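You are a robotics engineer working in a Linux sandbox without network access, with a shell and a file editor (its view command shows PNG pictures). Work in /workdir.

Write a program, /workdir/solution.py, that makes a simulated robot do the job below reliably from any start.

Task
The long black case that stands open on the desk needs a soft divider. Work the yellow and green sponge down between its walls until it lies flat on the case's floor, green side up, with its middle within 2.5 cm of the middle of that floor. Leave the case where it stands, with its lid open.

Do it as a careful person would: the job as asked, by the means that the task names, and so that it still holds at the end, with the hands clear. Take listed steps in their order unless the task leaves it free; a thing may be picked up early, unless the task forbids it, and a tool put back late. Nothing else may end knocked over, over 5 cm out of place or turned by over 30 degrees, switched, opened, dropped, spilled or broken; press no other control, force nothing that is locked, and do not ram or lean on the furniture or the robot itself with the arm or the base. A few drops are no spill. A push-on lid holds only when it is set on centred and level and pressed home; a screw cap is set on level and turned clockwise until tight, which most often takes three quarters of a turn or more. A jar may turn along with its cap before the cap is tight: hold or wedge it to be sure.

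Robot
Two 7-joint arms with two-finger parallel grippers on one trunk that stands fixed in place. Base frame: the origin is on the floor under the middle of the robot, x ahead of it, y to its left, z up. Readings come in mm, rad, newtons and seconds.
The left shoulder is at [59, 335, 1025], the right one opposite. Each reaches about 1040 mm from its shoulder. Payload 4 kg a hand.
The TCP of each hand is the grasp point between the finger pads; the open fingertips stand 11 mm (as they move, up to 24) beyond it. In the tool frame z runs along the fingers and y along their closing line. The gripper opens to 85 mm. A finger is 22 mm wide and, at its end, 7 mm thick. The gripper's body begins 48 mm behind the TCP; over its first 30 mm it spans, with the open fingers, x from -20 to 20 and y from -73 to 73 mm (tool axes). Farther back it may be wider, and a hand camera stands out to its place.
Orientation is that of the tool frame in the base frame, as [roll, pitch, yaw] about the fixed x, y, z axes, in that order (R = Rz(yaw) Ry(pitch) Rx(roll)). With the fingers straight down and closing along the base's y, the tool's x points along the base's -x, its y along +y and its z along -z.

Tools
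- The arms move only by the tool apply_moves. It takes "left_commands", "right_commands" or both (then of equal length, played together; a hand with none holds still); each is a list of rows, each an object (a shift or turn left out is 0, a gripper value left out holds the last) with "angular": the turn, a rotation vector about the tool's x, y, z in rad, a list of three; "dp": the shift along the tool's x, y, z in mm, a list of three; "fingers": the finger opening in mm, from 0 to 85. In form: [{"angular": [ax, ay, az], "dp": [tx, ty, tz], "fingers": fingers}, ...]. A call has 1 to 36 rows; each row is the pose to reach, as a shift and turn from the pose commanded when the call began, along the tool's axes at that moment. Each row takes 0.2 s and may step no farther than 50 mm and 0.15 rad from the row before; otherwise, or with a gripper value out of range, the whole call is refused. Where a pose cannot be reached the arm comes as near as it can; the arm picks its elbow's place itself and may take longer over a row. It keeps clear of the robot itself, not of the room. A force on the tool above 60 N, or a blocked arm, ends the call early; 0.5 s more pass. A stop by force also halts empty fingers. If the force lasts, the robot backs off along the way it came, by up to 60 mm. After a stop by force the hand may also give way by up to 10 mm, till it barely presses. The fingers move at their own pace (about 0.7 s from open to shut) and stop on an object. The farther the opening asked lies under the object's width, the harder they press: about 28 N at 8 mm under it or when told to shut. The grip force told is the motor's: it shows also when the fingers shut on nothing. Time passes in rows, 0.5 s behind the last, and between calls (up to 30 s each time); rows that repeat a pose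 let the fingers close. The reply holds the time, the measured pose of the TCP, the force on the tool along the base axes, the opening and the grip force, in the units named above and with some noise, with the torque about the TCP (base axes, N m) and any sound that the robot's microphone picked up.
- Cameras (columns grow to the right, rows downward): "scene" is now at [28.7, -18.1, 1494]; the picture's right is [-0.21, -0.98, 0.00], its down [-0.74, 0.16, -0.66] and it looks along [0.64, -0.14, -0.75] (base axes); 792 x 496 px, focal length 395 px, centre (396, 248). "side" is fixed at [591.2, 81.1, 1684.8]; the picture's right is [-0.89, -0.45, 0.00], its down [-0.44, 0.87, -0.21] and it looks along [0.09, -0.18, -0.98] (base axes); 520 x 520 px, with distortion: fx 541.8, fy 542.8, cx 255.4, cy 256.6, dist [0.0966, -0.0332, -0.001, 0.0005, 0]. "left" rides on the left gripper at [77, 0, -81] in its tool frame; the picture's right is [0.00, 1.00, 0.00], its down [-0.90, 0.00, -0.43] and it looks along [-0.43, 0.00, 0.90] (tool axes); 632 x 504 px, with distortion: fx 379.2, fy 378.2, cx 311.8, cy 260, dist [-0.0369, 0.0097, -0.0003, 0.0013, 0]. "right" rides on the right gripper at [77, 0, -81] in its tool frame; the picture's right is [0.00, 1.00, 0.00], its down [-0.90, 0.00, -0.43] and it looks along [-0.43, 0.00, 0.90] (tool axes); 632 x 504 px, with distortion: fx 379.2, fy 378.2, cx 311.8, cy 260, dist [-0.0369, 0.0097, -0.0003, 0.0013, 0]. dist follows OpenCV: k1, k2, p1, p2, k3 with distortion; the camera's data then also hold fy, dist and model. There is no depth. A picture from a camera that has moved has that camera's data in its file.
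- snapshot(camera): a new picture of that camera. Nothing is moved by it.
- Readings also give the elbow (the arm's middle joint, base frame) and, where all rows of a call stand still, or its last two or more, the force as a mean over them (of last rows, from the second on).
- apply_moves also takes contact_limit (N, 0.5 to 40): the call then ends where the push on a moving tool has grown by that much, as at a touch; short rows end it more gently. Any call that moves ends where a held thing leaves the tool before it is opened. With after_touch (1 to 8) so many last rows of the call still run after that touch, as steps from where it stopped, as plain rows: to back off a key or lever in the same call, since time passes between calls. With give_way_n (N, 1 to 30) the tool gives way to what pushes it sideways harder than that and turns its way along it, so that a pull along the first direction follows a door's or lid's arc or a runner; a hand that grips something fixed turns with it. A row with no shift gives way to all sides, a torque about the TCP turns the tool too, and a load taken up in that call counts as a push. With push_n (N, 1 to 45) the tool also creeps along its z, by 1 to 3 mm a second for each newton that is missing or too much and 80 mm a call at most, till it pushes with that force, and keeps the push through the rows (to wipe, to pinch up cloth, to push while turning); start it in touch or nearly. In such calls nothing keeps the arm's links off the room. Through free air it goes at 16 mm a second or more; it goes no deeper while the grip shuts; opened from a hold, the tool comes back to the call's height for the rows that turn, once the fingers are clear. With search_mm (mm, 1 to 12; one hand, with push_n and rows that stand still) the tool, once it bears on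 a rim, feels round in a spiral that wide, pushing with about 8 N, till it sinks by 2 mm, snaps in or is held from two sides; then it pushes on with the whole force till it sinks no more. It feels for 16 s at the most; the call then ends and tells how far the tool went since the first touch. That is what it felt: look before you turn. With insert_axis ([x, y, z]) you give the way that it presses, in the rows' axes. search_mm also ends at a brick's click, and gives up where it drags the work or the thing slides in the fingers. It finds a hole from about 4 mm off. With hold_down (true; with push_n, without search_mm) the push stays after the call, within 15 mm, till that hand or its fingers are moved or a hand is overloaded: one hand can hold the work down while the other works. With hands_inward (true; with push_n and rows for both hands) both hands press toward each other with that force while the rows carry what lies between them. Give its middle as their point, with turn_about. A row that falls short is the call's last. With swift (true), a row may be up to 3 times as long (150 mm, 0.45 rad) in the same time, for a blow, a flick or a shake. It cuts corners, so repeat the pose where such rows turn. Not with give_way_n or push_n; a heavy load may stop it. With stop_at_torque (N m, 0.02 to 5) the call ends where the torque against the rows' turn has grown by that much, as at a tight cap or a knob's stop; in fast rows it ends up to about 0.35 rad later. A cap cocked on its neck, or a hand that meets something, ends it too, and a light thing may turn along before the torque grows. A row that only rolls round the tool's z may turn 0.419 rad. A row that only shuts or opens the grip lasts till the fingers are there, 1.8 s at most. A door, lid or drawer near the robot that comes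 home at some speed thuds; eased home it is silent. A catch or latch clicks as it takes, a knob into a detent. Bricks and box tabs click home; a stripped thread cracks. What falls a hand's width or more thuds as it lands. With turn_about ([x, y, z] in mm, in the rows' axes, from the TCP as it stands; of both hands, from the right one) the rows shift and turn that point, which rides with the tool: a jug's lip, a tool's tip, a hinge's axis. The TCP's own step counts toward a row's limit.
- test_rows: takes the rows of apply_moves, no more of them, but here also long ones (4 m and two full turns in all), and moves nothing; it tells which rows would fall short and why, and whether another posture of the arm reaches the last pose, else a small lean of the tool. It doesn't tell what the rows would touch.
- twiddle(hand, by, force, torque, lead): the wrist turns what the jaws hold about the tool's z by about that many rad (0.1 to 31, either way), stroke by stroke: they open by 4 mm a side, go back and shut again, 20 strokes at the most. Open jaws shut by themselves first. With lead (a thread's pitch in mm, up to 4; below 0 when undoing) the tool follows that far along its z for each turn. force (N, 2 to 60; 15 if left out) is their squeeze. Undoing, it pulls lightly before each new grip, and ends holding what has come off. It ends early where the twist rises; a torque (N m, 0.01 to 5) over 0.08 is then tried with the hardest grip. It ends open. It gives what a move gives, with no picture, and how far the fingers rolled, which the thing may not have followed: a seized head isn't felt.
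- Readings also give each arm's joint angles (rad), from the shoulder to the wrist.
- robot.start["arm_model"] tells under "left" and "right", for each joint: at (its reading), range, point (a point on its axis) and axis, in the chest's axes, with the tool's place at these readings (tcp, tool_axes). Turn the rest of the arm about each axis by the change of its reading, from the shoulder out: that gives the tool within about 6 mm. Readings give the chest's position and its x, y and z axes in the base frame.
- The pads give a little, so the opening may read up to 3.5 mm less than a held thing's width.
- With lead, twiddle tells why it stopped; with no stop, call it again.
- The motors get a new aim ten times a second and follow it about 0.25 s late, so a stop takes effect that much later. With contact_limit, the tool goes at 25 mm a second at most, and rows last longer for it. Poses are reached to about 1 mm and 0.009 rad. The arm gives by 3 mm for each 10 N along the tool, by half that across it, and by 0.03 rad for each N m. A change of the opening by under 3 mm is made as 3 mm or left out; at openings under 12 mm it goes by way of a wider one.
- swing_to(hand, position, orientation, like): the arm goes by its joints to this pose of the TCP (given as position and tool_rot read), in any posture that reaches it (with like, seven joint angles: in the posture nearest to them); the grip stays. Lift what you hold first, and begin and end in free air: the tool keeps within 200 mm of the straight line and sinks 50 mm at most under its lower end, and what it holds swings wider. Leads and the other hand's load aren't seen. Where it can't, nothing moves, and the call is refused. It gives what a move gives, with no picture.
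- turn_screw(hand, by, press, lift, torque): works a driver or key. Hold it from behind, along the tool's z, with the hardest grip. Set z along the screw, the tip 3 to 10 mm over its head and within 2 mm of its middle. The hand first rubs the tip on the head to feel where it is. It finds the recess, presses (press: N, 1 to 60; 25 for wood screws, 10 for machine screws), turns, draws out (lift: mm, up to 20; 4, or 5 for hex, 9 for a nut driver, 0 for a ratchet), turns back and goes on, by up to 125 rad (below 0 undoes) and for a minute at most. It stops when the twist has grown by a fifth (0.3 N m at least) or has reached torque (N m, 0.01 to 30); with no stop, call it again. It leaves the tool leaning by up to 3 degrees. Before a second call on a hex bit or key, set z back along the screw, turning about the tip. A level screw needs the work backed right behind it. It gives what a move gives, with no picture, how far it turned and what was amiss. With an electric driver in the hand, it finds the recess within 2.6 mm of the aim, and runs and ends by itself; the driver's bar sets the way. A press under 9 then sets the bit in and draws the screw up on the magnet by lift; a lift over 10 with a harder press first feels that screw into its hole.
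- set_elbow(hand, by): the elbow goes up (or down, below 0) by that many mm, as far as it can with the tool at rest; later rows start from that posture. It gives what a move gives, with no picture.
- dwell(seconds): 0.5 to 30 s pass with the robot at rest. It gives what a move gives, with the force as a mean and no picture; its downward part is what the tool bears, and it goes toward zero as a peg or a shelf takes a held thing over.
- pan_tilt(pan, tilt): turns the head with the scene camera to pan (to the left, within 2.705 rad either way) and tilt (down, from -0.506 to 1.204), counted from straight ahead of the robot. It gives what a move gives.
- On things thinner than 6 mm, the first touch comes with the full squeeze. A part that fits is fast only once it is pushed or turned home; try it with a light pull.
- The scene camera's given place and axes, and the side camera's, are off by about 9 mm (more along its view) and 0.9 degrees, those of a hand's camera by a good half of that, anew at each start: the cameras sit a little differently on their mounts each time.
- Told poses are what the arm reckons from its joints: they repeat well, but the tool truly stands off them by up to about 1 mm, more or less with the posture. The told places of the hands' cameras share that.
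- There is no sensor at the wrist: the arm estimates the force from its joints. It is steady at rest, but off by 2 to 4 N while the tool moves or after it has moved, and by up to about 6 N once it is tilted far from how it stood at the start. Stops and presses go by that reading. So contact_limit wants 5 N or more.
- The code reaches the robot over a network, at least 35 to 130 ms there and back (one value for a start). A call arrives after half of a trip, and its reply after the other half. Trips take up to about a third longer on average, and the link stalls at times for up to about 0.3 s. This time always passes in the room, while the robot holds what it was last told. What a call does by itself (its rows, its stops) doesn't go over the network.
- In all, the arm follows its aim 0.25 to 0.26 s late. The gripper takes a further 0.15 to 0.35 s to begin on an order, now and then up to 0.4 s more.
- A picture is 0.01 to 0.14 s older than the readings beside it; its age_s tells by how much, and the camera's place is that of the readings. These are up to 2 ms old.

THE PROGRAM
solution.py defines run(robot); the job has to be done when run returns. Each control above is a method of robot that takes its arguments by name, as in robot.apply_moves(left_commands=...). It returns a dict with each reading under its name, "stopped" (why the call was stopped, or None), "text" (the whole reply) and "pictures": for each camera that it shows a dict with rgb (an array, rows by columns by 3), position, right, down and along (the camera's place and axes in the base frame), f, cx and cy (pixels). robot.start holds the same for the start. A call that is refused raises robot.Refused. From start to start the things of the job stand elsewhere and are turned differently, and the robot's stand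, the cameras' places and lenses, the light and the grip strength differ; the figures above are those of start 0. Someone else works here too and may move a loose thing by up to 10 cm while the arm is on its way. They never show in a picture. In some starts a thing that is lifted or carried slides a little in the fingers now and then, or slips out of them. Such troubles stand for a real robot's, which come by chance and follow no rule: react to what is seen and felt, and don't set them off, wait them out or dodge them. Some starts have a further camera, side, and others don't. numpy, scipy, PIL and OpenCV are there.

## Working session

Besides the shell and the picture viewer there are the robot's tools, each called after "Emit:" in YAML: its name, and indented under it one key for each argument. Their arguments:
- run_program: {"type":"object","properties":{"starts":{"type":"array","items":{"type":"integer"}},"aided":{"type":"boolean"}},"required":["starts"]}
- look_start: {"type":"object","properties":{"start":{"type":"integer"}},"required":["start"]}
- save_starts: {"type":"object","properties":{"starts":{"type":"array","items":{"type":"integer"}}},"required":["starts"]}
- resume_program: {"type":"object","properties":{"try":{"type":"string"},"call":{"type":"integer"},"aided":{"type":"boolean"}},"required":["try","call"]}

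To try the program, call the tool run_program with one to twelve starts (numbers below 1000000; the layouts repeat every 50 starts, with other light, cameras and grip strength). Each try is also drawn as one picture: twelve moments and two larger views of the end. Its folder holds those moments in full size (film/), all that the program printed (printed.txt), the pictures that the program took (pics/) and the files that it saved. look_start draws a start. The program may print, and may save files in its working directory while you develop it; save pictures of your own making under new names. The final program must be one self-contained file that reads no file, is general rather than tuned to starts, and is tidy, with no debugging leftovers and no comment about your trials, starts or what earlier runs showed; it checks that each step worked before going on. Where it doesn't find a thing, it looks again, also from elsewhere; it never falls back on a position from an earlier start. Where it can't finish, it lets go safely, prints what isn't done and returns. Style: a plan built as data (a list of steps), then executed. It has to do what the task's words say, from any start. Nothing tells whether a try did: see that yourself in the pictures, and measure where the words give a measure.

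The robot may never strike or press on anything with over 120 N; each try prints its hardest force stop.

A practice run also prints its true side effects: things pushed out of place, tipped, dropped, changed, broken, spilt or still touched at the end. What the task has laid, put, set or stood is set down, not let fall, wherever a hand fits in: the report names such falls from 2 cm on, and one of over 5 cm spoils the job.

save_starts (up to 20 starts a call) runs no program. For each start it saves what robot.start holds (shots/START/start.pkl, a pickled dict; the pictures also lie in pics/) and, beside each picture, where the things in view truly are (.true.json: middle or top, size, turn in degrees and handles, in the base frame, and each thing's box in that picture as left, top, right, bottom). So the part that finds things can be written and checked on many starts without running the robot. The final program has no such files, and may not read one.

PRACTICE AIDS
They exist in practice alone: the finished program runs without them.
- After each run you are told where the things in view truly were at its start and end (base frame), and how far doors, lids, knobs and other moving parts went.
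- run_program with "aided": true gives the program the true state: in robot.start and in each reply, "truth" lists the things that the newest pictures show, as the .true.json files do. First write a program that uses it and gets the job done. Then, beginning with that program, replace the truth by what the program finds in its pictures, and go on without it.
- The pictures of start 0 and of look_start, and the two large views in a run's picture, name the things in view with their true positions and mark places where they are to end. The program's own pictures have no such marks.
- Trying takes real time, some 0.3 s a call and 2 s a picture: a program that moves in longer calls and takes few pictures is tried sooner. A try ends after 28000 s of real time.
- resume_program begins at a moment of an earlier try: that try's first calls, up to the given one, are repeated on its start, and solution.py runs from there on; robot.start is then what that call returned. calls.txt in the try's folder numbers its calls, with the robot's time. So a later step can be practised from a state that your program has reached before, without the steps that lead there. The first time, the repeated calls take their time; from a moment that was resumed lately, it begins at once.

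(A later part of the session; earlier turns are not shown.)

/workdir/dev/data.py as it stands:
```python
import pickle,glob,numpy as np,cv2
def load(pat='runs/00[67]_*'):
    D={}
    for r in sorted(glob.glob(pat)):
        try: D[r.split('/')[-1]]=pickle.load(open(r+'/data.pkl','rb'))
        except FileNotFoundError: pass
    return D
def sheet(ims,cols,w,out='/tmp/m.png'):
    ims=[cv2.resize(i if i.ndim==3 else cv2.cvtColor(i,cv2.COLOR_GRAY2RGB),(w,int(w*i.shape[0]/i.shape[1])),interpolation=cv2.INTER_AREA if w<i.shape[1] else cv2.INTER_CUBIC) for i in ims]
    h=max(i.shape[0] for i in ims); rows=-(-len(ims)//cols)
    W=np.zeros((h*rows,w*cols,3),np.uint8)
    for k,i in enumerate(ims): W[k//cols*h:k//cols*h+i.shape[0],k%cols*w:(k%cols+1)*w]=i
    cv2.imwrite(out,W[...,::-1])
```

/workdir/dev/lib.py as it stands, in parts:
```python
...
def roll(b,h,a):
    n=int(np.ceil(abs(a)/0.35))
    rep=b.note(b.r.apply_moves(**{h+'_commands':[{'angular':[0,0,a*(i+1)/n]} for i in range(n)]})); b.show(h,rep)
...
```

```bash
cd /workdir; cat > dev/p1.py <<'EOF'
"""Wedge the sponge crosswise into the open case, as a divider that lies flat on the case's floor.

The sponge is a little longer than the case is wide inside. A hand takes it by its long sides, lowers it
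between the walls and lets go; the fingertips then press down each end till the camera shows it flat.
The hands lean forward to reach the desk and carry their cameras on top, so these look nearly straight down.

Lengths are in mm and angles in rad. A pose is (x, y, z, yaw, pitch, roll, stretch along its own x).
The case's origin is the middle of its underside, with x toward the lid. The sponge's origin is the middle
of its green face, with x along its length.
"""
import itertools

import cv2
import numpy as np
from scipy.ndimage import map_coordinates
from scipy.optimize import least_squares
from scipy.spatial.transform import Rotation

DESK_GUESS = 750.0                       # only seeds the search; the height is then measured
SPONGE = np.array([96.0, 66.0, 32.0])
GREEN_LAYER = 6.0
CASE = np.array([100.0, 220.0, 52.0])
WALL = 5.0
LID = np.array([(1.5, -110.0, -5.5), (103.0, 110.0, -0.5)])  # opposite corners, from the hinge
LID_SLOPE = np.radians(65)
PAD_TIP = 11.0; PAD_R = 4.0; PAD_T = 7.0; PAD_IN = 42.6


# ---------------------------------------------------------------- shapes

def turn(axis, angle):
    return Rotation.from_euler(axis, angle).as_matrix()


def wrap(angle):
    """The angle folded into half a turn around zero."""
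    return (angle + np.pi / 2) % np.pi - np.pi / 2


def make_pose(origin, yaw=0.0):
    return np.r_[origin, yaw, 0.0, 0.0, 1.0]


def frame(pose):
    return turn("ZYX", pose[3:6])


def place(pose, points):
    """Points of a thing's own frame, in the base frame."""
    return (np.asarray(points, float) * [pose[6], 1, 1]) @ frame(pose).T + pose[:3]


def local(pose, points):
    """Points of the base frame, in a thing's own frame."""
    return (np.asarray(points, float) - pose[:3]) @ frame(pose)


def box(low, high):
    return np.array(list(itertools.product(*zip(low, high))), float)


def rounded(half_a, half_b, radius):
    """The rim of a rectangle with rounded corners."""
    arc = np.linspace(0, np.pi / 2, 4)
    corner = np.c_[half_a + radius * (np.cos(arc) - 1), half_b + radius * (np.sin(arc) - 1)]
    return np.vstack([corner * signs for signs in itertools.product((-1, 1), repeat=2)])


HINGE = np.array([CASE[0] / 2, 0, CASE[2]])
LID_AXES = turn("y", -LID_SLOPE)
BODY = np.array([(-CASE[0] / 2, -CASE[1] / 2, 0), (CASE[0] / 2, CASE[1] / 2, CASE[2])])
CASE_SOLIDS = [box(*BODY), box(*LID) @ LID_AXES.T + HINGE]
GREEN_SOLIDS = [np.array([(x, y, z) for x, y in rounded(*SPONGE[:2] / 2, 7) for z in (-1.5, -GREEN_LAYER)])]
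OPEN_PADS = [np.array([(x, side * y, z + PAD_TIP - 19) for x, z in rounded(11, 19, PAD_R) for y in (PAD_IN, PAD_IN + PAD_T)])
             for side in (-1, 1)]


def tip_reach(opening):
    """How far the fingertips stand beyond the TCP; the linkage moves them forward as they shut."""
    return np.sqrt(57.5 ** 2 - (opening / 2 - 5.5) ** 2) - 33.0


def gripper_solids(opening):
    """Convex parts that enclose the fingers and the body, in the tool frame."""
    tip, inner = tip_reach(opening), opening / 2
    solids = [box((-20, -73, -80), (20, 73, -50))]
    for side in (-1, 1):
        def section(half_width, thickness, z):
            return box((-half_width, side * inner, z), (half_width, side * (inner + thickness), z))[::2]
        solids += [np.r_[section(11, 8, tip), section(11, 13, tip - 12), section(12, 15, tip - 35)],
                   np.r_[section(12, 15, tip - 35), section(14, 31, tip - 48), section(14, 31, -55)]]
    return solids


# ---------------------------------------------------------------- seeing

class View:
    """One picture, with its camera's geometry and the colour maps that tell desk, case and sponge apart."""

    def __init__(self, picture, shift=(0, 0, 0)):
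        self.axes = np.array([picture[key] for key in ("right", "down", "along")], float)
        self.eye = np.array(picture["position"], float) + np.asarray(shift) @ self.axes
        self.focal = np.array([picture["f"], picture.get("fy", picture["f"])], float)
        self.centre = np.array([picture["cx"], picture["cy"]], float)
        self.dist = np.array(picture.get("dist", np.zeros(5)), float)
        red, green, blue = cv2.split(cv2.GaussianBlur(picture["rgb"].astype(np.float32), (0, 0), 0.9))
        self.warmth = np.sqrt(np.maximum(red - blue, 0) + 20)
        self.wood = np.clip(((red - blue) / (red + blue + 12) - 0.15) / 0.35, 0, 1)
        leafy = np.minimum((green - red) / (green + red + 8), (green - blue) / (green + blue + 8))
        self.not_green = 1 - np.clip(leafy / 0.13, 0, 1)
        self.hidden = np.zeros(red.shape, np.uint8)

    def project(self, points):
        ray = (np.asarray(points, float) - self.eye) @ self.axes.T
        depth = np.maximum(ray[..., 2], 1.0)
        x, y = np.clip(ray[..., 0] / depth, -1.5, 1.5), np.clip(ray[..., 1] / depth, -1.5, 1.5)
        k1, k2, p1, p2, k3 = self.dist
        r2 = x * x + y * y
        gain = 1 + r2 * (k1 + r2 * (k2 + r2 * k3))
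        bent = [x * gain + 2 * p1 * x * y + p2 * (r2 + 2 * x * x),
                y * gain + 2 * p2 * x * y + p1 * (r2 + 2 * y * y)]
        return np.stack(bent, -1) * self.focal + self.centre

    def lift(self, pixels, height):
        """Where the rays through these pixels meet a level plane."""
        plain = (np.asarray(pixels, float).reshape(-1, 1, 2) - self.centre) / self.focal
        plain = cv2.undistortPoints(plain, np.eye(3), self.dist)[:, 0]
        rays = np.c_[plain, np.ones(len(plain))] @ self.axes
        return self.eye + rays * ((height - self.eye[2]) / np.minimum(rays[:, 2], -1e-3))[:, None]

    def hide(self, points):
        """Mark what lies behind the convex hull of these points as unseen."""
        cv2.fillConvexPoly(self.hidden, cv2.convexHull(self.project(points).astype(np.int32)), 1)

    def shows(self, pixels):
        rows, cols = self.hidden.shape
        u, v = np.moveaxis(np.round(pixels).astype(int), -1, 0)
        inside = (u >= 2) & (u < cols - 2) & (v >= 2) & (v < rows - 2)
        return inside & (self.hidden[v.clip(0, rows - 1), u.clip(0, cols - 1)] == 0)

    def sample(self, layer, pixels):
        return map_coordinates(getattr(self, layer), [pixels[..., 1], pixels[..., 0]], order=1, mode="nearest")


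def outline(view, solids, pose, spacing):
    """Points on the silhouette of joined convex solids, in their own frame, with outward image normals."""
    flat = [view.project(place(pose, solid)).astype(np.float32) for solid in solids]
    orders = [cv2.convexHull(pixels, returnPoints=False)[:, 0] for pixels in flat]
    points, normals = [], []
    for k, (solid, pixels, order) in enumerate(zip(solids, flat, orders)):
        others = [flat[j][orders[j]] for j in range(len(solids)) if j != k]
        for a, b in zip(order, np.roll(order, -1)):
            edge = pixels[b] - pixels[a]
            normal = np.array([edge[1], -edge[0]]) / max(np.linalg.norm(edge), 1e-6)
            count = int(round(np.linalg.norm(solid[b] - solid[a]) / spacing))
            for share in (np.arange(count) + 0.5) / max(count, 1):
                beside = tuple((pixels[a] + share * edge + 8 * normal).tolist())
                if all(cv2.pointPolygonTest(hull, beside, False) < 0 for hull in others):
                    points.append(solid[a] + share * (solid[b] - solid[a]))
                    normals.append(normal)
    return np.reshape(points, (-1, 3)), np.reshape(normals, (-1, 2))


def contrast(view, layer, points, normals, shifts, gap):
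    """For each shift of an outline: how much higher the layer is `gap` pixels outside it than inside."""
    pixels = view.project(points + shifts[:, None])
    outer, inner = pixels + gap * normals, pixels - gap * normals
    seen = view.shows(outer) & view.shows(inner)
    return ((view.sample(layer, outer) - view.sample(layer, inner)) * seen).sum(1) / (seen.sum(1) + 10)


def find_edges(view, solids, pose, spacing, layer, reach):
    """Search across the outline, `reach` pixels each way, for the steepest outward rise of the layer."""
    points, normals = outline(view, solids, pose, spacing)
    pixels = view.project(place(pose, points))
    seen = view.shows(pixels + 3 * normals) & view.shows(pixels - 3 * normals)
    points, normals, pixels = points[seen], normals[seen], pixels[seen]
    steps = np.arange(-reach - 1.5, reach + 1.6, 0.25)
    probes = pixels[:, None] + steps[:, None] * normals[:, None]
    profile = view.sample(layer, probes)
    rise = (profile[:, 12:] - profile[:, :-12]) * view.shows(probes[:, 6:-6])
    weight = np.maximum(rise - 0.8 * rise.max(1, keepdims=True), 0) + 1e-9
    weight *= np.abs(steps[6:-6] - steps[6:-6][rise.argmax(1), None]) < 2
    edges = pixels + (weight @ steps[6:-6] / weight.sum(1))[:, None] * normals
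    found = rise.max(1) > (0.6 if layer == "warmth" else 0.15)
    return view, points[found], normals[found], edges[found], len(points)


def fit_outline(views, solids, pose, free, passes, spacing, slack=1.5):
    """Adjust the `free` numbers of a pose till its silhouette lies on the edges in the views.

    Gives the pose, the share of the outline in sight that has an edge within `slack` pixels,
    and the length in sight.
    """
    start, pose = np.array(pose, float), np.array(pose, float)
    units = np.array([1, 1, 1, 0.02, 0.02, 0.02, 0.02])[free]
    for layer, reach in passes:
        matches = [find_edges(view, solids, pose, spacing, layer, reach) for view in views]
        if sum(len(match[1]) for match in matches) < 12:
            return start, 0.0, spacing * sum(match[4] for match in matches)

        def misses(change):
            pose[free] = start[free] + change * units
            return np.concatenate([((view.project(place(pose, points)) - edges) * normals).sum(1)
                                   for view, points, normals, edges, _ in matches])

        best = least_squares(lambda change: np.r_[misses(change), 0.03 * change],
                             (pose - start)[free] / units, loss="cauchy", f_scale=max(reach / 4, 0.7))
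        close = np.sum(np.abs(misses(best.x)) < slack)
    in_sight = sum(match[4] for match in matches)
    return pose, close / in_sight, spacing * in_sight


def mount_shift(view, tcp, axes):
    """How far a hand camera sits off its told place, from its open fingertips seen against the desk."""
    pads = [pad @ axes.T for pad in OPEN_PADS]
    view.hidden[int(view.project(tcp + axes @ [-11, 0, 0])[1]):] = 1
    across, along = np.arange(-12, 12.1, 1.0), np.arange(-22, 22.1, 2.0)
    shifts = np.array(list(itertools.product(across, across, along))) @ view.axes
    points, normals = outline(view, pads, make_pose(tcp), 1.2)
    tips = (points @ axes)[:, 2] > 0
    score = contrast(view, "warmth", tcp + points[tips], normals[tips], shifts, 3)
    pose = make_pose(tcp + shifts[score.argmax()])
    view.hidden[:] = 0
    view.hidden[int(view.project(pose[:3] + axes @ [-8, 0, 11])[1]):] = 1
    pose, support, _ = fit_outline([view], pads, pose, [0, 1, 2], [("warmth", 5), ("warmth", 3)], 0.7)
    return view.axes @ (tcp - pose[:3]), support


def search_case(view, centre, spans, pitch, yaws):
    """Rough poses of the case around `centre`, best first: a dark shape with desk all around it."""
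    inner = np.vstack([0.7 * solid + 0.3 * solid.mean(0) for solid in CASE_SOLIDS])
    shifts = pitch * np.array([(x - 4.5, y - 4.5, 0) for x in range(10) for y in range(10)])
    tiles = [np.arange(5 * pitch - span, span, 10 * pitch) for span in spans]
    results = []
    for dx, dy in itertools.product(*tiles):
        tile = []
        for yaw in yaws:
            pose = make_pose(centre + np.array([dx, dy, 0]), yaw)
            points, normals = outline(view, CASE_SOLIDS, pose, 15)
            gap = view.focal[0] * pitch / np.linalg.norm(pose[:3] - view.eye)
            score = contrast(view, "wood", place(pose, points), normals, shifts, gap)
            score -= 0.5 * view.sample("wood", view.project(place(pose, inner) + shifts[:, None])).mean(1)
            tile.append((score.max(), make_pose(pose[:3] + shifts[score.argmax()], yaw)))
        results.append(max(tile, key=lambda result: result[0]))
    return sorted(results, key=lambda result: -result[0])


def fit_case(view, pose, free=(0, 1, 3)):
    passes = [("wood", 16), ("wood", 8), ("warmth", 4), ("warmth", 3)]
    return fit_outline([view], CASE_SOLIDS, pose, list(free), passes, 3)


def search_sponge(view, height):
    """Rough poses of green patches that have about the sponge's size at this height, best first."""
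    mask = (cv2.GaussianBlur(view.not_green, (0, 0), 0.8) < 0.5).astype(np.uint8)
    mask = cv2.morphologyEx(mask, cv2.MORPH_OPEN, np.ones((3, 3), np.uint8))
    results = []
    for contour in cv2.findContours(mask, cv2.RETR_EXTERNAL, cv2.CHAIN_APPROX_NONE)[0]:
        rim = view.lift(contour, height)[:, :2].astype(np.float32)
        middle, sides, angle = cv2.minAreaRect(rim)
        fill = cv2.contourArea(rim) / max(sides[0] * sides[1], 1)
        misfit = np.abs(np.log(np.sort(np.maximum(sides, 1))[::-1] / SPONGE[:2])).sum() + 1 - fill
        if misfit < 1.0:
            yaw = wrap(np.radians(angle + (90 if sides[0] < sides[1] else 0)))
            results.append((misfit, make_pose([*middle, height], yaw)))
    return sorted(results, key=lambda result: result[0])


def fit_sponge(views, pose, free=(0, 1, 3), reach=14):
    passes = [("not_green", reach), ("not_green", reach / 2), ("not_green", 5), ("not_green", 4)]
    return fit_outline(views, GREEN_SOLIDS, pose, list(free), passes, 2, slack=2.5)
EOF
cat > dev/t1.py <<'EOF'
import sys,time; sys.path.insert(0,'dev')
from data import *; import p1; from p1 import *
np.set_printoptions(precision=1,suppress=True,linewidth=150)
D=load(); D.pop('006_start0')
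def tool(d):
    h=d['cam']; return np.array(d['rep'][h+'_position']),Rotation.from_euler('xyz',d['rep'][h+'_tool_rot']).as_matrix(),d['rep'][h+'_gripper_width']
def truecase(d):
    t=d['truth']['microphone case inside']; return make_pose(np.array(t['top'])-[0,0,5],np.radians(t['yaw']+90))
def truesp(d): return make_pose(np.array(d['truth']['sponge']['centre'])+[0,0,16])
def calib(run,h):
    ds=[d for d in run if d['cam']==h and tool(d)[2]>84.5]
    v=View(ds[0]['pic']); v.warmth=np.max([View(d['pic']).warmth for d in ds],0)
    return mount_shift(v,*tool(ds[0])[:2])
def view(d,sh):
    v=View(d['pic'],sh); p,R,w=tool(d)
    for s in gripper_solids(w): v.hide(s@R.T+p)
    return v
U=np.array([1,1,1,57.3,57.3,57.3,96])
def allcal():
    return {(k,h):calib(run,h) for k,run in D.items() for h in('left','right') if any(d['cam']==h for d in run)}
if __name__=='__main__':
  t=time.time(); CAL=allcal(); print(time.time()-t, np.round([c[1] for c in CAL.values()],2).tolist())
  E={}
  for k,run in D.items():
    for d in run:
        if d['cam']=='scene':
            v=View(d['pic']); t=time.time()
            r=search_case(v,np.array([800,0,750]),(300,600),10,np.radians(np.arange(-60,61,10)))
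            T=truecase(d); far=[x[0] for x in r if np.linalg.norm(x[1][:2]-T[:2])>100][0]
            p,s,n=fit_case(v,r[0][1]); c=search_sponge(v,782)
            if d['tag']=='survey': print(k,'%.1fs score %.2f next %.2f'%(time.time()-t,r[0][0],far),((p-T)*U)[[0,1,3]],'%.2f'%s,'sponge',[round(x[0],2) for x in c],((c[0][1]-truesp(d))*U)[[0,1,3]])
            continue
        v=view(d,CAL[k,d['cam']][0])
        if d['tag'] in('case','wedged','over','lifted'):
            T=truecase(d); p,s,n=fit_case(v,T+[3,-3,0,0.02,0,0,0],(0,1,2,3) if d['tag'] in('case','wedged') else (0,1,3)); E.setdefault('case '+d['tag'],[]).append(np.r_[(p-T)*U,100*s,n])
        if d['tag'] in('sponge','hover','down','lifted','over','wedged','done'):
            T=truesp(d); free={'sponge':(0,1,2,3),'wedged':range(7),'done':range(7),'lifted':(0,1,2,3),'over':(0,1,2,3)}.get(d['tag'],(0,1,3))
            if d['tag'] in('lifted','over'):
                p,R,w=tool(d); v.hidden[int(v.project(place(T,[28,0,0]))[1]):]=1
            p,s,n=fit_sponge([v],T+[2,-2,0,0.02,0,0,0],free); E.setdefault('sponge '+d['tag'],[]).append(np.r_[(p-T)*U,100*s,n])
  for k,e in E.items(): print('%-14s'%k,np.mean(e,0),np.std(e,0),np.min(e,0)[-2:])
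EOF
python3 dev/t1.py
```

```text
6.4920654296875 [0.65, 0.74, 0.81, 0.77, 0.75, 0.47, 0.71, 0.6, 0.8, 0.79, 0.82, 0.54, 0.79, 0.63, 0.73, 0.78, 0.74]
006_start1 2.6s score 0.73 next 0.34 [11.8 10.5 -1. ] 0.95 sponge [np.float64(0.28), np.float64(0.47), np.float64(0.85)] [ 5.7 14.7 -0. ]
006_start17 2.5s score 0.71 next 0.44 [-1.4 -9.4 -0.5] 0.95 sponge [np.float64(0.16), np.float64(0.28)] [ 662.3 -169.9   89.9]
006_start2 2.8s score 0.56 next 0.36 [ 9.2  3.  -0.2] 0.90 sponge [np.float64(0.31), np.float64(0.39), np.float64(0.5)] [ 683.4 -231.5   90. ]
007_start0 2.2s score 0.71 next 0.43 [10.5  3.3  0.1] 0.95 sponge [np.float64(0.11), np.float64(0.31), np.float64(0.8), np.float64(0.95), np.float64(0.99)] [ 609.  -180.4   89.9]
007_start10 3.2s score 0.51 next 0.36 [ 3.2 11.4 -1.2] 0.57 sponge [np.float64(0.19), np.float64(0.43), np.float64(0.7), np.float64(0.75), np.float64(0.76), np.float64(0.81), np.float64(0.82), np.float64(0.91), np.float64(0.91)] [ 636.7 -205.1   89.9]
007_start3 2.0s score 0.69 next 0.52 [17.7  1.4 -0.5] 0.95 sponge [np.float64(0.24), np.float64(0.32), np.float64(0.57), np.float64(0.87), np.float64(0.95)] [ 716.  -238.3  -89.9]
007_start5 2.0s score 0.70 next 0.44 [28.6  1.8  0.2] 0.97 sponge [np.float64(0.16), np.float64(0.31)] [ 653.8 -187.4  -90. ]
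007_start6 2.1s score 0.55 next 0.43 [-12.  -13.6  -0.1] 0.48 sponge [np.float64(0.26), np.float64(0.3), np.float64(0.91), np.float64(0.95), np.float64(0.95), np.float64(0.95), np.float64(0.97)] [ 638.4 -202.3  -89.9]
007_start7 2.1s score 0.62 next 0.49 [ 7.7 18.1  0.6] 0.94 sponge [np.float64(0.15), np.float64(0.35), np.float64(0.71), np.float64(0.85), np.float64(0.95), np.float64(0.97), np.float64(0.97)] [ 646.5 -217.1   90. ]
007_start8 2.1s score 0.70 next 0.47 [14.  -5.3 -0.2] 0.95 sponge [np.float64(0.14), np.float64(0.26), np.float64(0.82)] [ 693.4 -226.9  -89.9]
007_start9 2.1s score 0.72 next 0.48 [28.3  8.8 -0.6] 0.95 sponge [np.float64(0.18), np.float64(0.27)] [ 698.2 -160.9   89.9]
case case      [  1.1   0.1  -1.9  -0.1   0.    0.    0.   92.4 650.2] [ 0.7  0.8  1.2  0.3  0.   0.   0.   9.  68.5] [ 69.1 588. ]
sponge sponge  [  1.    0.3  -6.6   0.1   0.    0.    0.   99.5 309.3] [ 0.6  0.7  1.2  0.3  0.   0.   0.   1.6 21.3] [ 94.3 242. ]
sponge hover   [  0.9   0.3   0.   -1.6   0.    0.    0.   47.  303.5] [ 0.9  1.   0.   1.4  0.   0.   0.   6.5 26.8] [ 38.6 240. ]
sponge down    [ -0.2  -1.3   0.    0.5   0.    0.    0.   62.2 218. ] [ 0.3  0.7  0.   0.7  0.   0.   0.   4.4 13.2] [ 52.9 200. ]
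case lifted    [  0.1  -1.5   0.   -0.2   0.    0.    0.   26.2 188.7] [ 5.7  3.6  0.   2.5  0.   0.   0.  31.5 61.3] [  0. 114.]
sponge lifted  [  3.    0.2 -11.4  -1.2   0.    0.    0.   86.  105.6] [ 1.2  0.7  2.2  0.4  0.   0.   0.  11.8  1.4] [ 62.3 102. ]
case over      [  1.7  -0.3   0.    0.    0.    0.    0.   48.7 298.6] [ 0.4  1.2  0.   0.4  0.   0.   0.   8.6 57.6] [ 36.5 186. ]
sponge over    [  3.7   0.1  -9.   -0.7   0.    0.    0.   79.2 107.3] [ 1.   0.8  2.3  0.7  0.   0.   0.  12.3  2.1] [ 54.5 104. ]
case wedged    [  1.    0.3  -2.5  -0.    0.    0.    0.   97.1 567. ] [ 0.8  0.7  0.5  0.4  0.   0.   0.   2.  18.2] [ 94.2 525. ]
sponge wedged  [ -0.6   0.3   1.1   0.   -5.8  -0.8  -7.2  96.  323.3] [ 3.   0.8  2.6  0.7 16.9  2.6  3.3  3.8  2.3] [ 89.9 316. ]
sponge done    [  1.2   0.5   1.7  -0.1  -0.2  -1.9  -6.7  95.4 316.7] [1.6 1.  3.1 0.4 3.3 4.7 2.2 3.6 2.3] [ 85.8 316. ]
```

```bash
cd /workdir; cat > dev/t2.py <<'EOF'
from t1 import *
def draw(d,v,solids,pose,layer,crop,sc,sp):
    _,pts,nr,ed,n=find_edges(v,solids,pose,sp,layer,4)
    im=cv2.resize((255*(d['pic']['rgb']/255.)**0.6).astype(np.uint8),None,fx=sc,fy=sc,interpolation=cv2.INTER_CUBIC)
    im[cv2.resize(v.hidden,None,fx=sc,fy=sc,interpolation=cv2.INTER_NEAREST)>0,2]=160
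    for p in v.project(place(pose,pts)): cv2.circle(im,tuple(np.round((p+.5)*sc-.5).astype(int)),1,(0,255,0),-1)
    for p in ed: cv2.circle(im,tuple(np.round((p+.5)*sc-.5).astype(int)),1,(255,0,0),-1)
    x0,y0,x1,y1=crop; return im[y0*sc:y1*sc,x0*sc:x1*sc]
if __name__=='__main__':
  ims=[]
  for k,h in(('007_start10','right'),('007_start5','left')):
    run=D[k]; sh,s=calib(run,h)
    d=[d for d in run if d['tag']=='sponge'][0]; v=View(d['pic'],sh); p,R,w=tool(d)
    ims.append(draw(d,v,[q@R.T for q in OPEN_PADS],make_pose(p),'warmth',(120,330,240,426),6,0.7))
    d=[d for d in run if d['tag']=='over'][0]; v=view(d,sh); P=fit_case(v,truecase(d))[0]
    ims.append(draw(d,v,CASE_SOLIDS,P,'warmth',(0,0,632,504),2,3))
    d=[d for d in run if d['tag']=='hover'][0]; v=view(d,sh); P=fit_sponge([v],truesp(d))[0]
    ims.append(draw(d,v,GREEN_SOLIDS,P,'not_green',(120,190,520,504),3,2))
  sheet(ims,3,600)
EOF
python3 dev/t2.py
```

```text
(no output)
```

View /tmp/m.png

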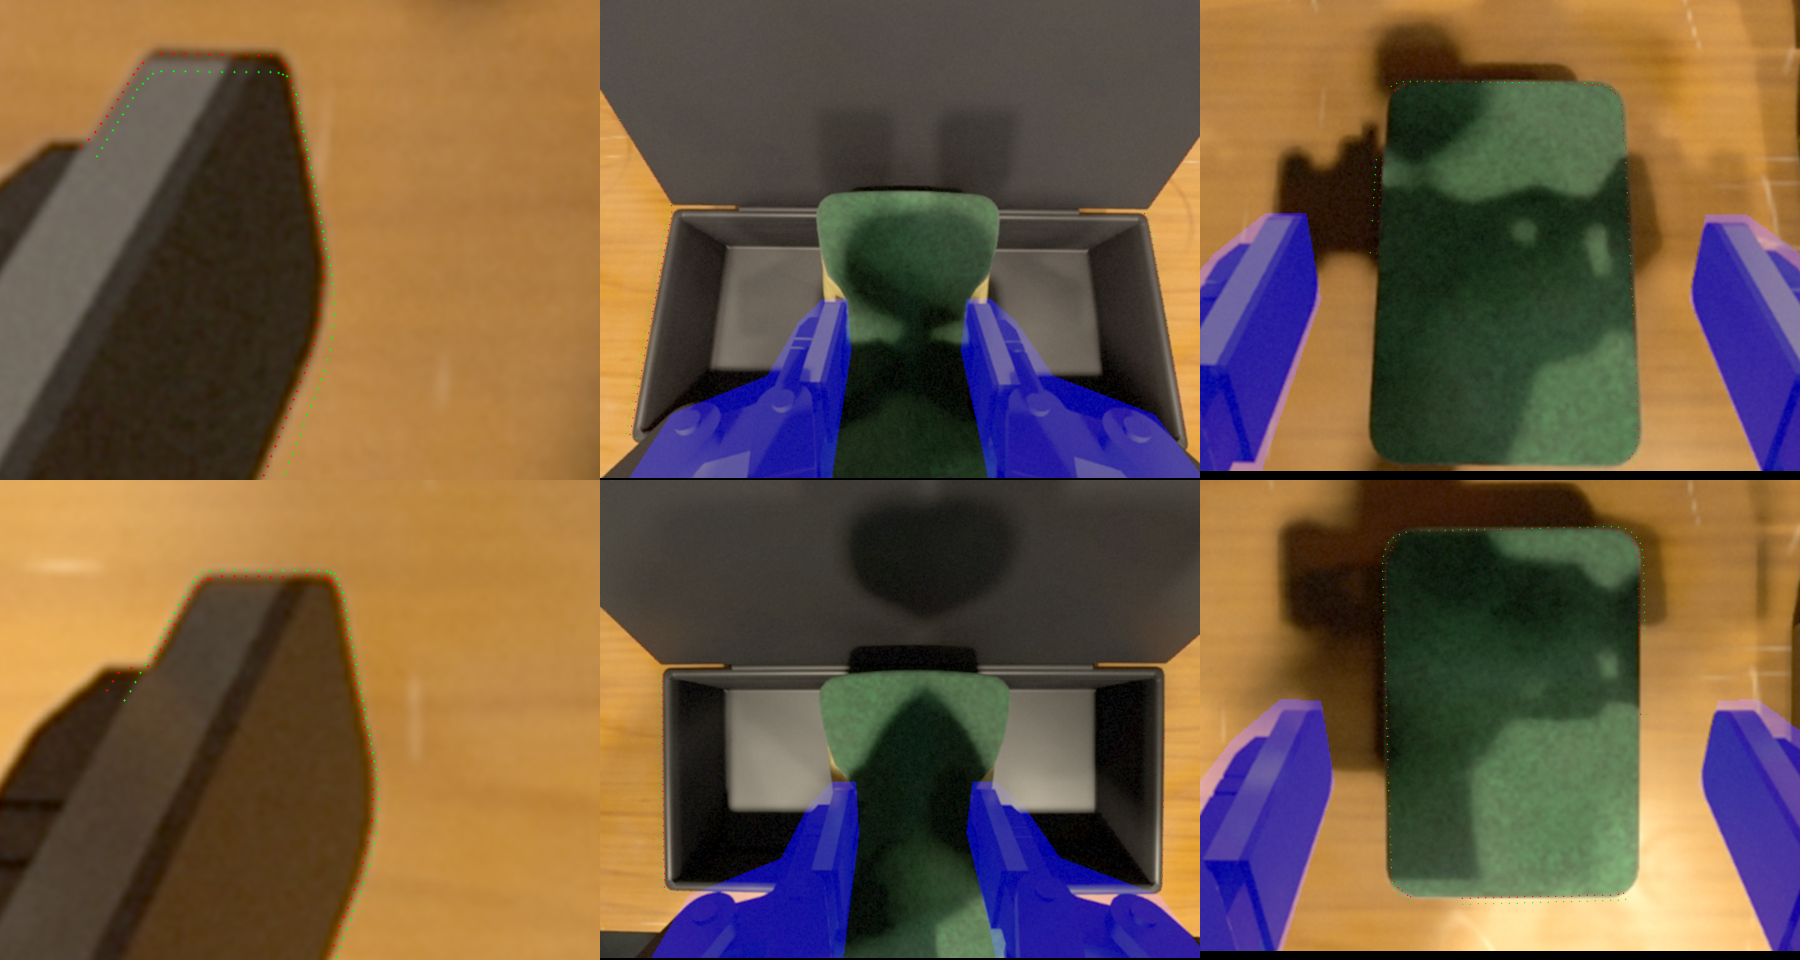

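```bash
cd /workdir; cat > dev/t3.py <<'EOF'
from t1 import *
np.set_printoptions(precision=2)
for k in ('007_start10','007_start5','007_start7'):
    for d in D[k]:
        if d['cam']=='scene' or tool(d)[2]<84: continue
        v=View(d['pic']); p,R,w=tool(d)
        sh,s=mount_shift(View(d['pic']),p,R)
        print(k,d['cam'],d['tag'],(v.eye-p)@R,Rotation.from_matrix(v.axes@R).as_rotvec()*57.3,w,sh,'%.2f'%s)
EOF
python3 dev/t3.py
```

```text
007_start10 right case [ 76.8    0.15 -82.16] [ 19.91  19.92 -88.45] 85.3 [-2.58 -4.57 18.54] 0.37
007_start10 right sponge [ 77.01  -0.11 -82.37] [ 19.94  19.94 -88.39] 85.3 [-3.46 -1.96  4.89] 0.58
007_start10 right wedged [ 76.94   0.01 -82.23] [ 19.96  20.01 -88.32] 85.0 [-3.48 -3.13  3.98] 0.65
007_start10 right done [ 76.99   0.4  -82.1 ] [ 19.95  20.05 -88.37] 85.3 [-3.76 -3.08  4.2 ] 0.65
007_start5 left case [ 76.29  -0.56 -82.28] [ 19.87  19.93 -88.39] 85.2 [-5.37 -5.44  2.62] 0.71
007_start5 left sponge [ 75.74  -0.64 -82.54] [ 19.91  19.91 -88.49] 85.2 [-5.2  -5.92  2.55] 0.61
007_start5 right wedged [ 77.51  -0.11 -81.77] [ 19.95  19.98 -88.43] 85.2 [ 4.48  5.07 -1.68] 0.55
007_start5 right done [ 77.39  -0.14 -82.11] [ 19.88  19.93 -88.39] 85.2 [ 4.54  5.19 -1.39] 0.53
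007_start7 left case [ 77.01   1.19 -82.12] [ 19.92  20.01 -88.36] 85.2 [ 5.49  0.54 12.22] 0.67
007_start7 left sponge [ 76.9    1.51 -82.06] [ 19.94  20.07 -88.3 ] 85.2 [ 5.19  0.37 12.17] 0.70
007_start7 left wedged [ 76.99   1.39 -82.18] [ 19.98  20.02 -88.31] 85.2 [ 5.19  0.41 12.3 ] 0.70
007_start7 left done [ 76.75   1.78 -82.1 ] [ 19.98  20.07 -88.36] 85.2 [ 4.91  0.18 12.16] 0.67
```

```bash
cd /workdir; python3 - <<'EOF'
s=open('dev/p1.py').read()
s=s.replace("        self.hidden = np.zeros","        self.redness = (red - green) / 10\n        self.hidden = np.zeros")
s=s.replace('(0.6 if layer == "warmth" else 0.15)','{"wood": 0.15, "not_green": 0.15, "warmth": 0.6, "redness": 0.4}[layer]')
open('dev/p1.py','w').write(s)
EOF
cat > dev/t4.py <<'EOF'
from t1 import *
np.set_printoptions(precision=2)
CAL=allcal(); keys=list(CAL)
names='cx cy l0 l1 t0 t1 ly sx sy sr pin pout ptip pr pw'.split()
g0=np.array([50,110,1.5,103,0.5,5.5,110,48,33,7,42.6,49.6,11,4,11.])
def shapes(g):
    cx,cy,l0,l1,t0,t1,ly,sx,sy,sr,pin,pout,ptip,pr,pw=g
    case=[box((-cx,-cy,0),(cx,cy,51)),box((l0,-ly,-t1),(l1,ly,-t0))@LID_AXES.T+HINGE]
    sp=[np.array([(x,y,z) for x,y in rounded(sx,sy,sr) for z in(-1.5,-6)])]
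    pads=[np.array([(x,s*y,z+ptip-19) for x,z in rounded(pw,19,pr) for y in(pin,pout)]) for s in(-1,1)]
    return dict(case=case,sp=sp,pad=pads)
def mk(d,e):
    v=d.setdefault('v',View(d['pic'])); v.axes=np.array([d['pic'][k] for k in('right','down','along')]); v.eye=d['pic']['position']+e[:3]@v.axes
    v.axes=Rotation.from_rotvec(e[3:]/100).as_matrix()@v.axes; return v
def weights(solids,pts):
    V=np.vstack(solids); W=np.zeros((len(pts),len(V))); o=np.cumsum([0]+[len(s) for s in solids])
    pr=[(a+o[k],b+o[k]) for k,s in enumerate(solids) for a in range(len(s)) for b in range(a)]; pr=np.array(pr)
    A,B=V[pr[:,0]],V[pr[:,1]]
    for i,p in enumerate(pts):
        t=np.clip(((p-A)*(B-A)).sum(1)/((B-A)**2).sum(1),0,1); j=np.argmin(np.linalg.norm(A+t[:,None]*(B-A)-p,axis=1)+1e-9*np.linalg.norm(B-A,axis=1)); W[i,pr[j,0]]=1-t[j]; W[i,pr[j,1]]+=t[j]
    return W
x=np.r_[g0,np.concatenate([np.r_[CAL[k][0],0,0,0] for k in keys])]
for it in range(3):
    S=shapes(x[:15]); obs=[]
    for i,(k,h) in enumerate(keys):
        e=x[15+6*i:21+6*i]
        for d in D[k]:
            if d['cam']!=h: continue
            p,R,w=tool(d); v=mk(d,e); todo=[]
            if d['tag'] in('case','wedged','over'): todo.append(('case',truecase(d),'warmth',8))
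            if d['tag'] in('sponge','hover','down'): todo.append(('sp',truesp(d),'redness',5))
            if w>84.5 and d['tag'] in('wedged','sponge','done'): todo.append(('pad',np.r_[p,Rotation.from_matrix(R).as_euler('ZYX'),1],'warmth',1))
            for kind,P,layer,sp in todo:
                v.hidden[:]=0
                if kind!='pad':
                    for s in gripper_solids(w): v.hide(s@R.T+p)
                _,pts,nr,ed,n=find_edges(v,S[kind],P,sp,layer,6 if it==0 else 4)
                if kind=='pad':
                    m=(pts[:,2]>3.5)|((pts[:,0]<0)&(pts[:,2]>-3)); pts,nr,ed=pts[m],nr[m],ed[m]
                if len(pts): obs.append((i,d,kind,P,weights(S[kind],pts),nr,ed))
    def res(x):
        S={k:np.vstack(v) for k,v in shapes(x[:15]).items()}
        out=[((mk(d,x[15+6*i:21+6*i]).project(place(P,W@S[kind]))-ed)*nr).sum(1) for i,d,kind,P,W,nr,ed in obs]
        return np.r_[np.concatenate(out),(x[:15]-g0)*0.3,(x[15:].reshape(-1,6)*[.1,.1,.05,1,1,1]).ravel()]
    from scipy.sparse import lil_matrix
    n=len(res(x)); J=lil_matrix((n,len(x))); J[:,:15]=1; r=0
    for o in obs: J[r:r+len(o[4]),15+6*o[0]:21+6*o[0]]=1; r+=len(o[4])
    for j in range(15,len(x)): J[r+j,j]=1
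    x=least_squares(res,x,loss='soft_l1',jac_sparsity=J,max_nfev=40).x
    print(dict(zip(names,np.round(x[:15],2).tolist())),np.median(np.abs(res(x))))
e=x[15:].reshape(-1,6); print(e.mean(0),e.std(0))
EOF
time python3 dev/t4.py
```

```text
{'cx': 49.57, 'cy': 108.99, 'l0': 0.36, 'l1': 103.65, 't0': 0.53, 't1': 4.58, 'ly': 108.92, 'sx': 47.12, 'sy': 32.15, 'sr': 7.4, 'pin': 42.5, 'pout': 48.9, 'ptip': 10.87, 'pr': 4.63, 'pw': 10.72} 0.31804523506092613
{'cx': 49.56, 'cy': 109.06, 'l0': 0.57, 'l1': 103.77, 't0': 0.73, 't1': 4.46, 'ly': 109.04, 'sx': 47.14, 'sy': 32.17, 'sr': 7.26, 'pin': 42.51, 'pout': 48.94, 'ptip': 10.79, 'pr': 4.5, 'pw': 10.67} 0.2996823012085476
{'cx': 49.56, 'cy': 109.04, 'l0': 0.74, 'l1': 105.49, 't0': 0.87, 't1': 1.02, 'ly': 109.13, 'sx': 47.13, 'sy': 32.16, 'sr': 7.26, 'pin': 42.5, 'pout': 48.94, 'ptip': 10.8, 'pr': 4.48, 'pw': 10.66} 0.29685430948257635
[-0.72 -1.03  1.97 -0.   -0.19  0.04] [2.95 3.37 6.98 0.59 0.53 0.55]
real	5m37.378s
user	5m35.884s
sys	0m1.608s
```

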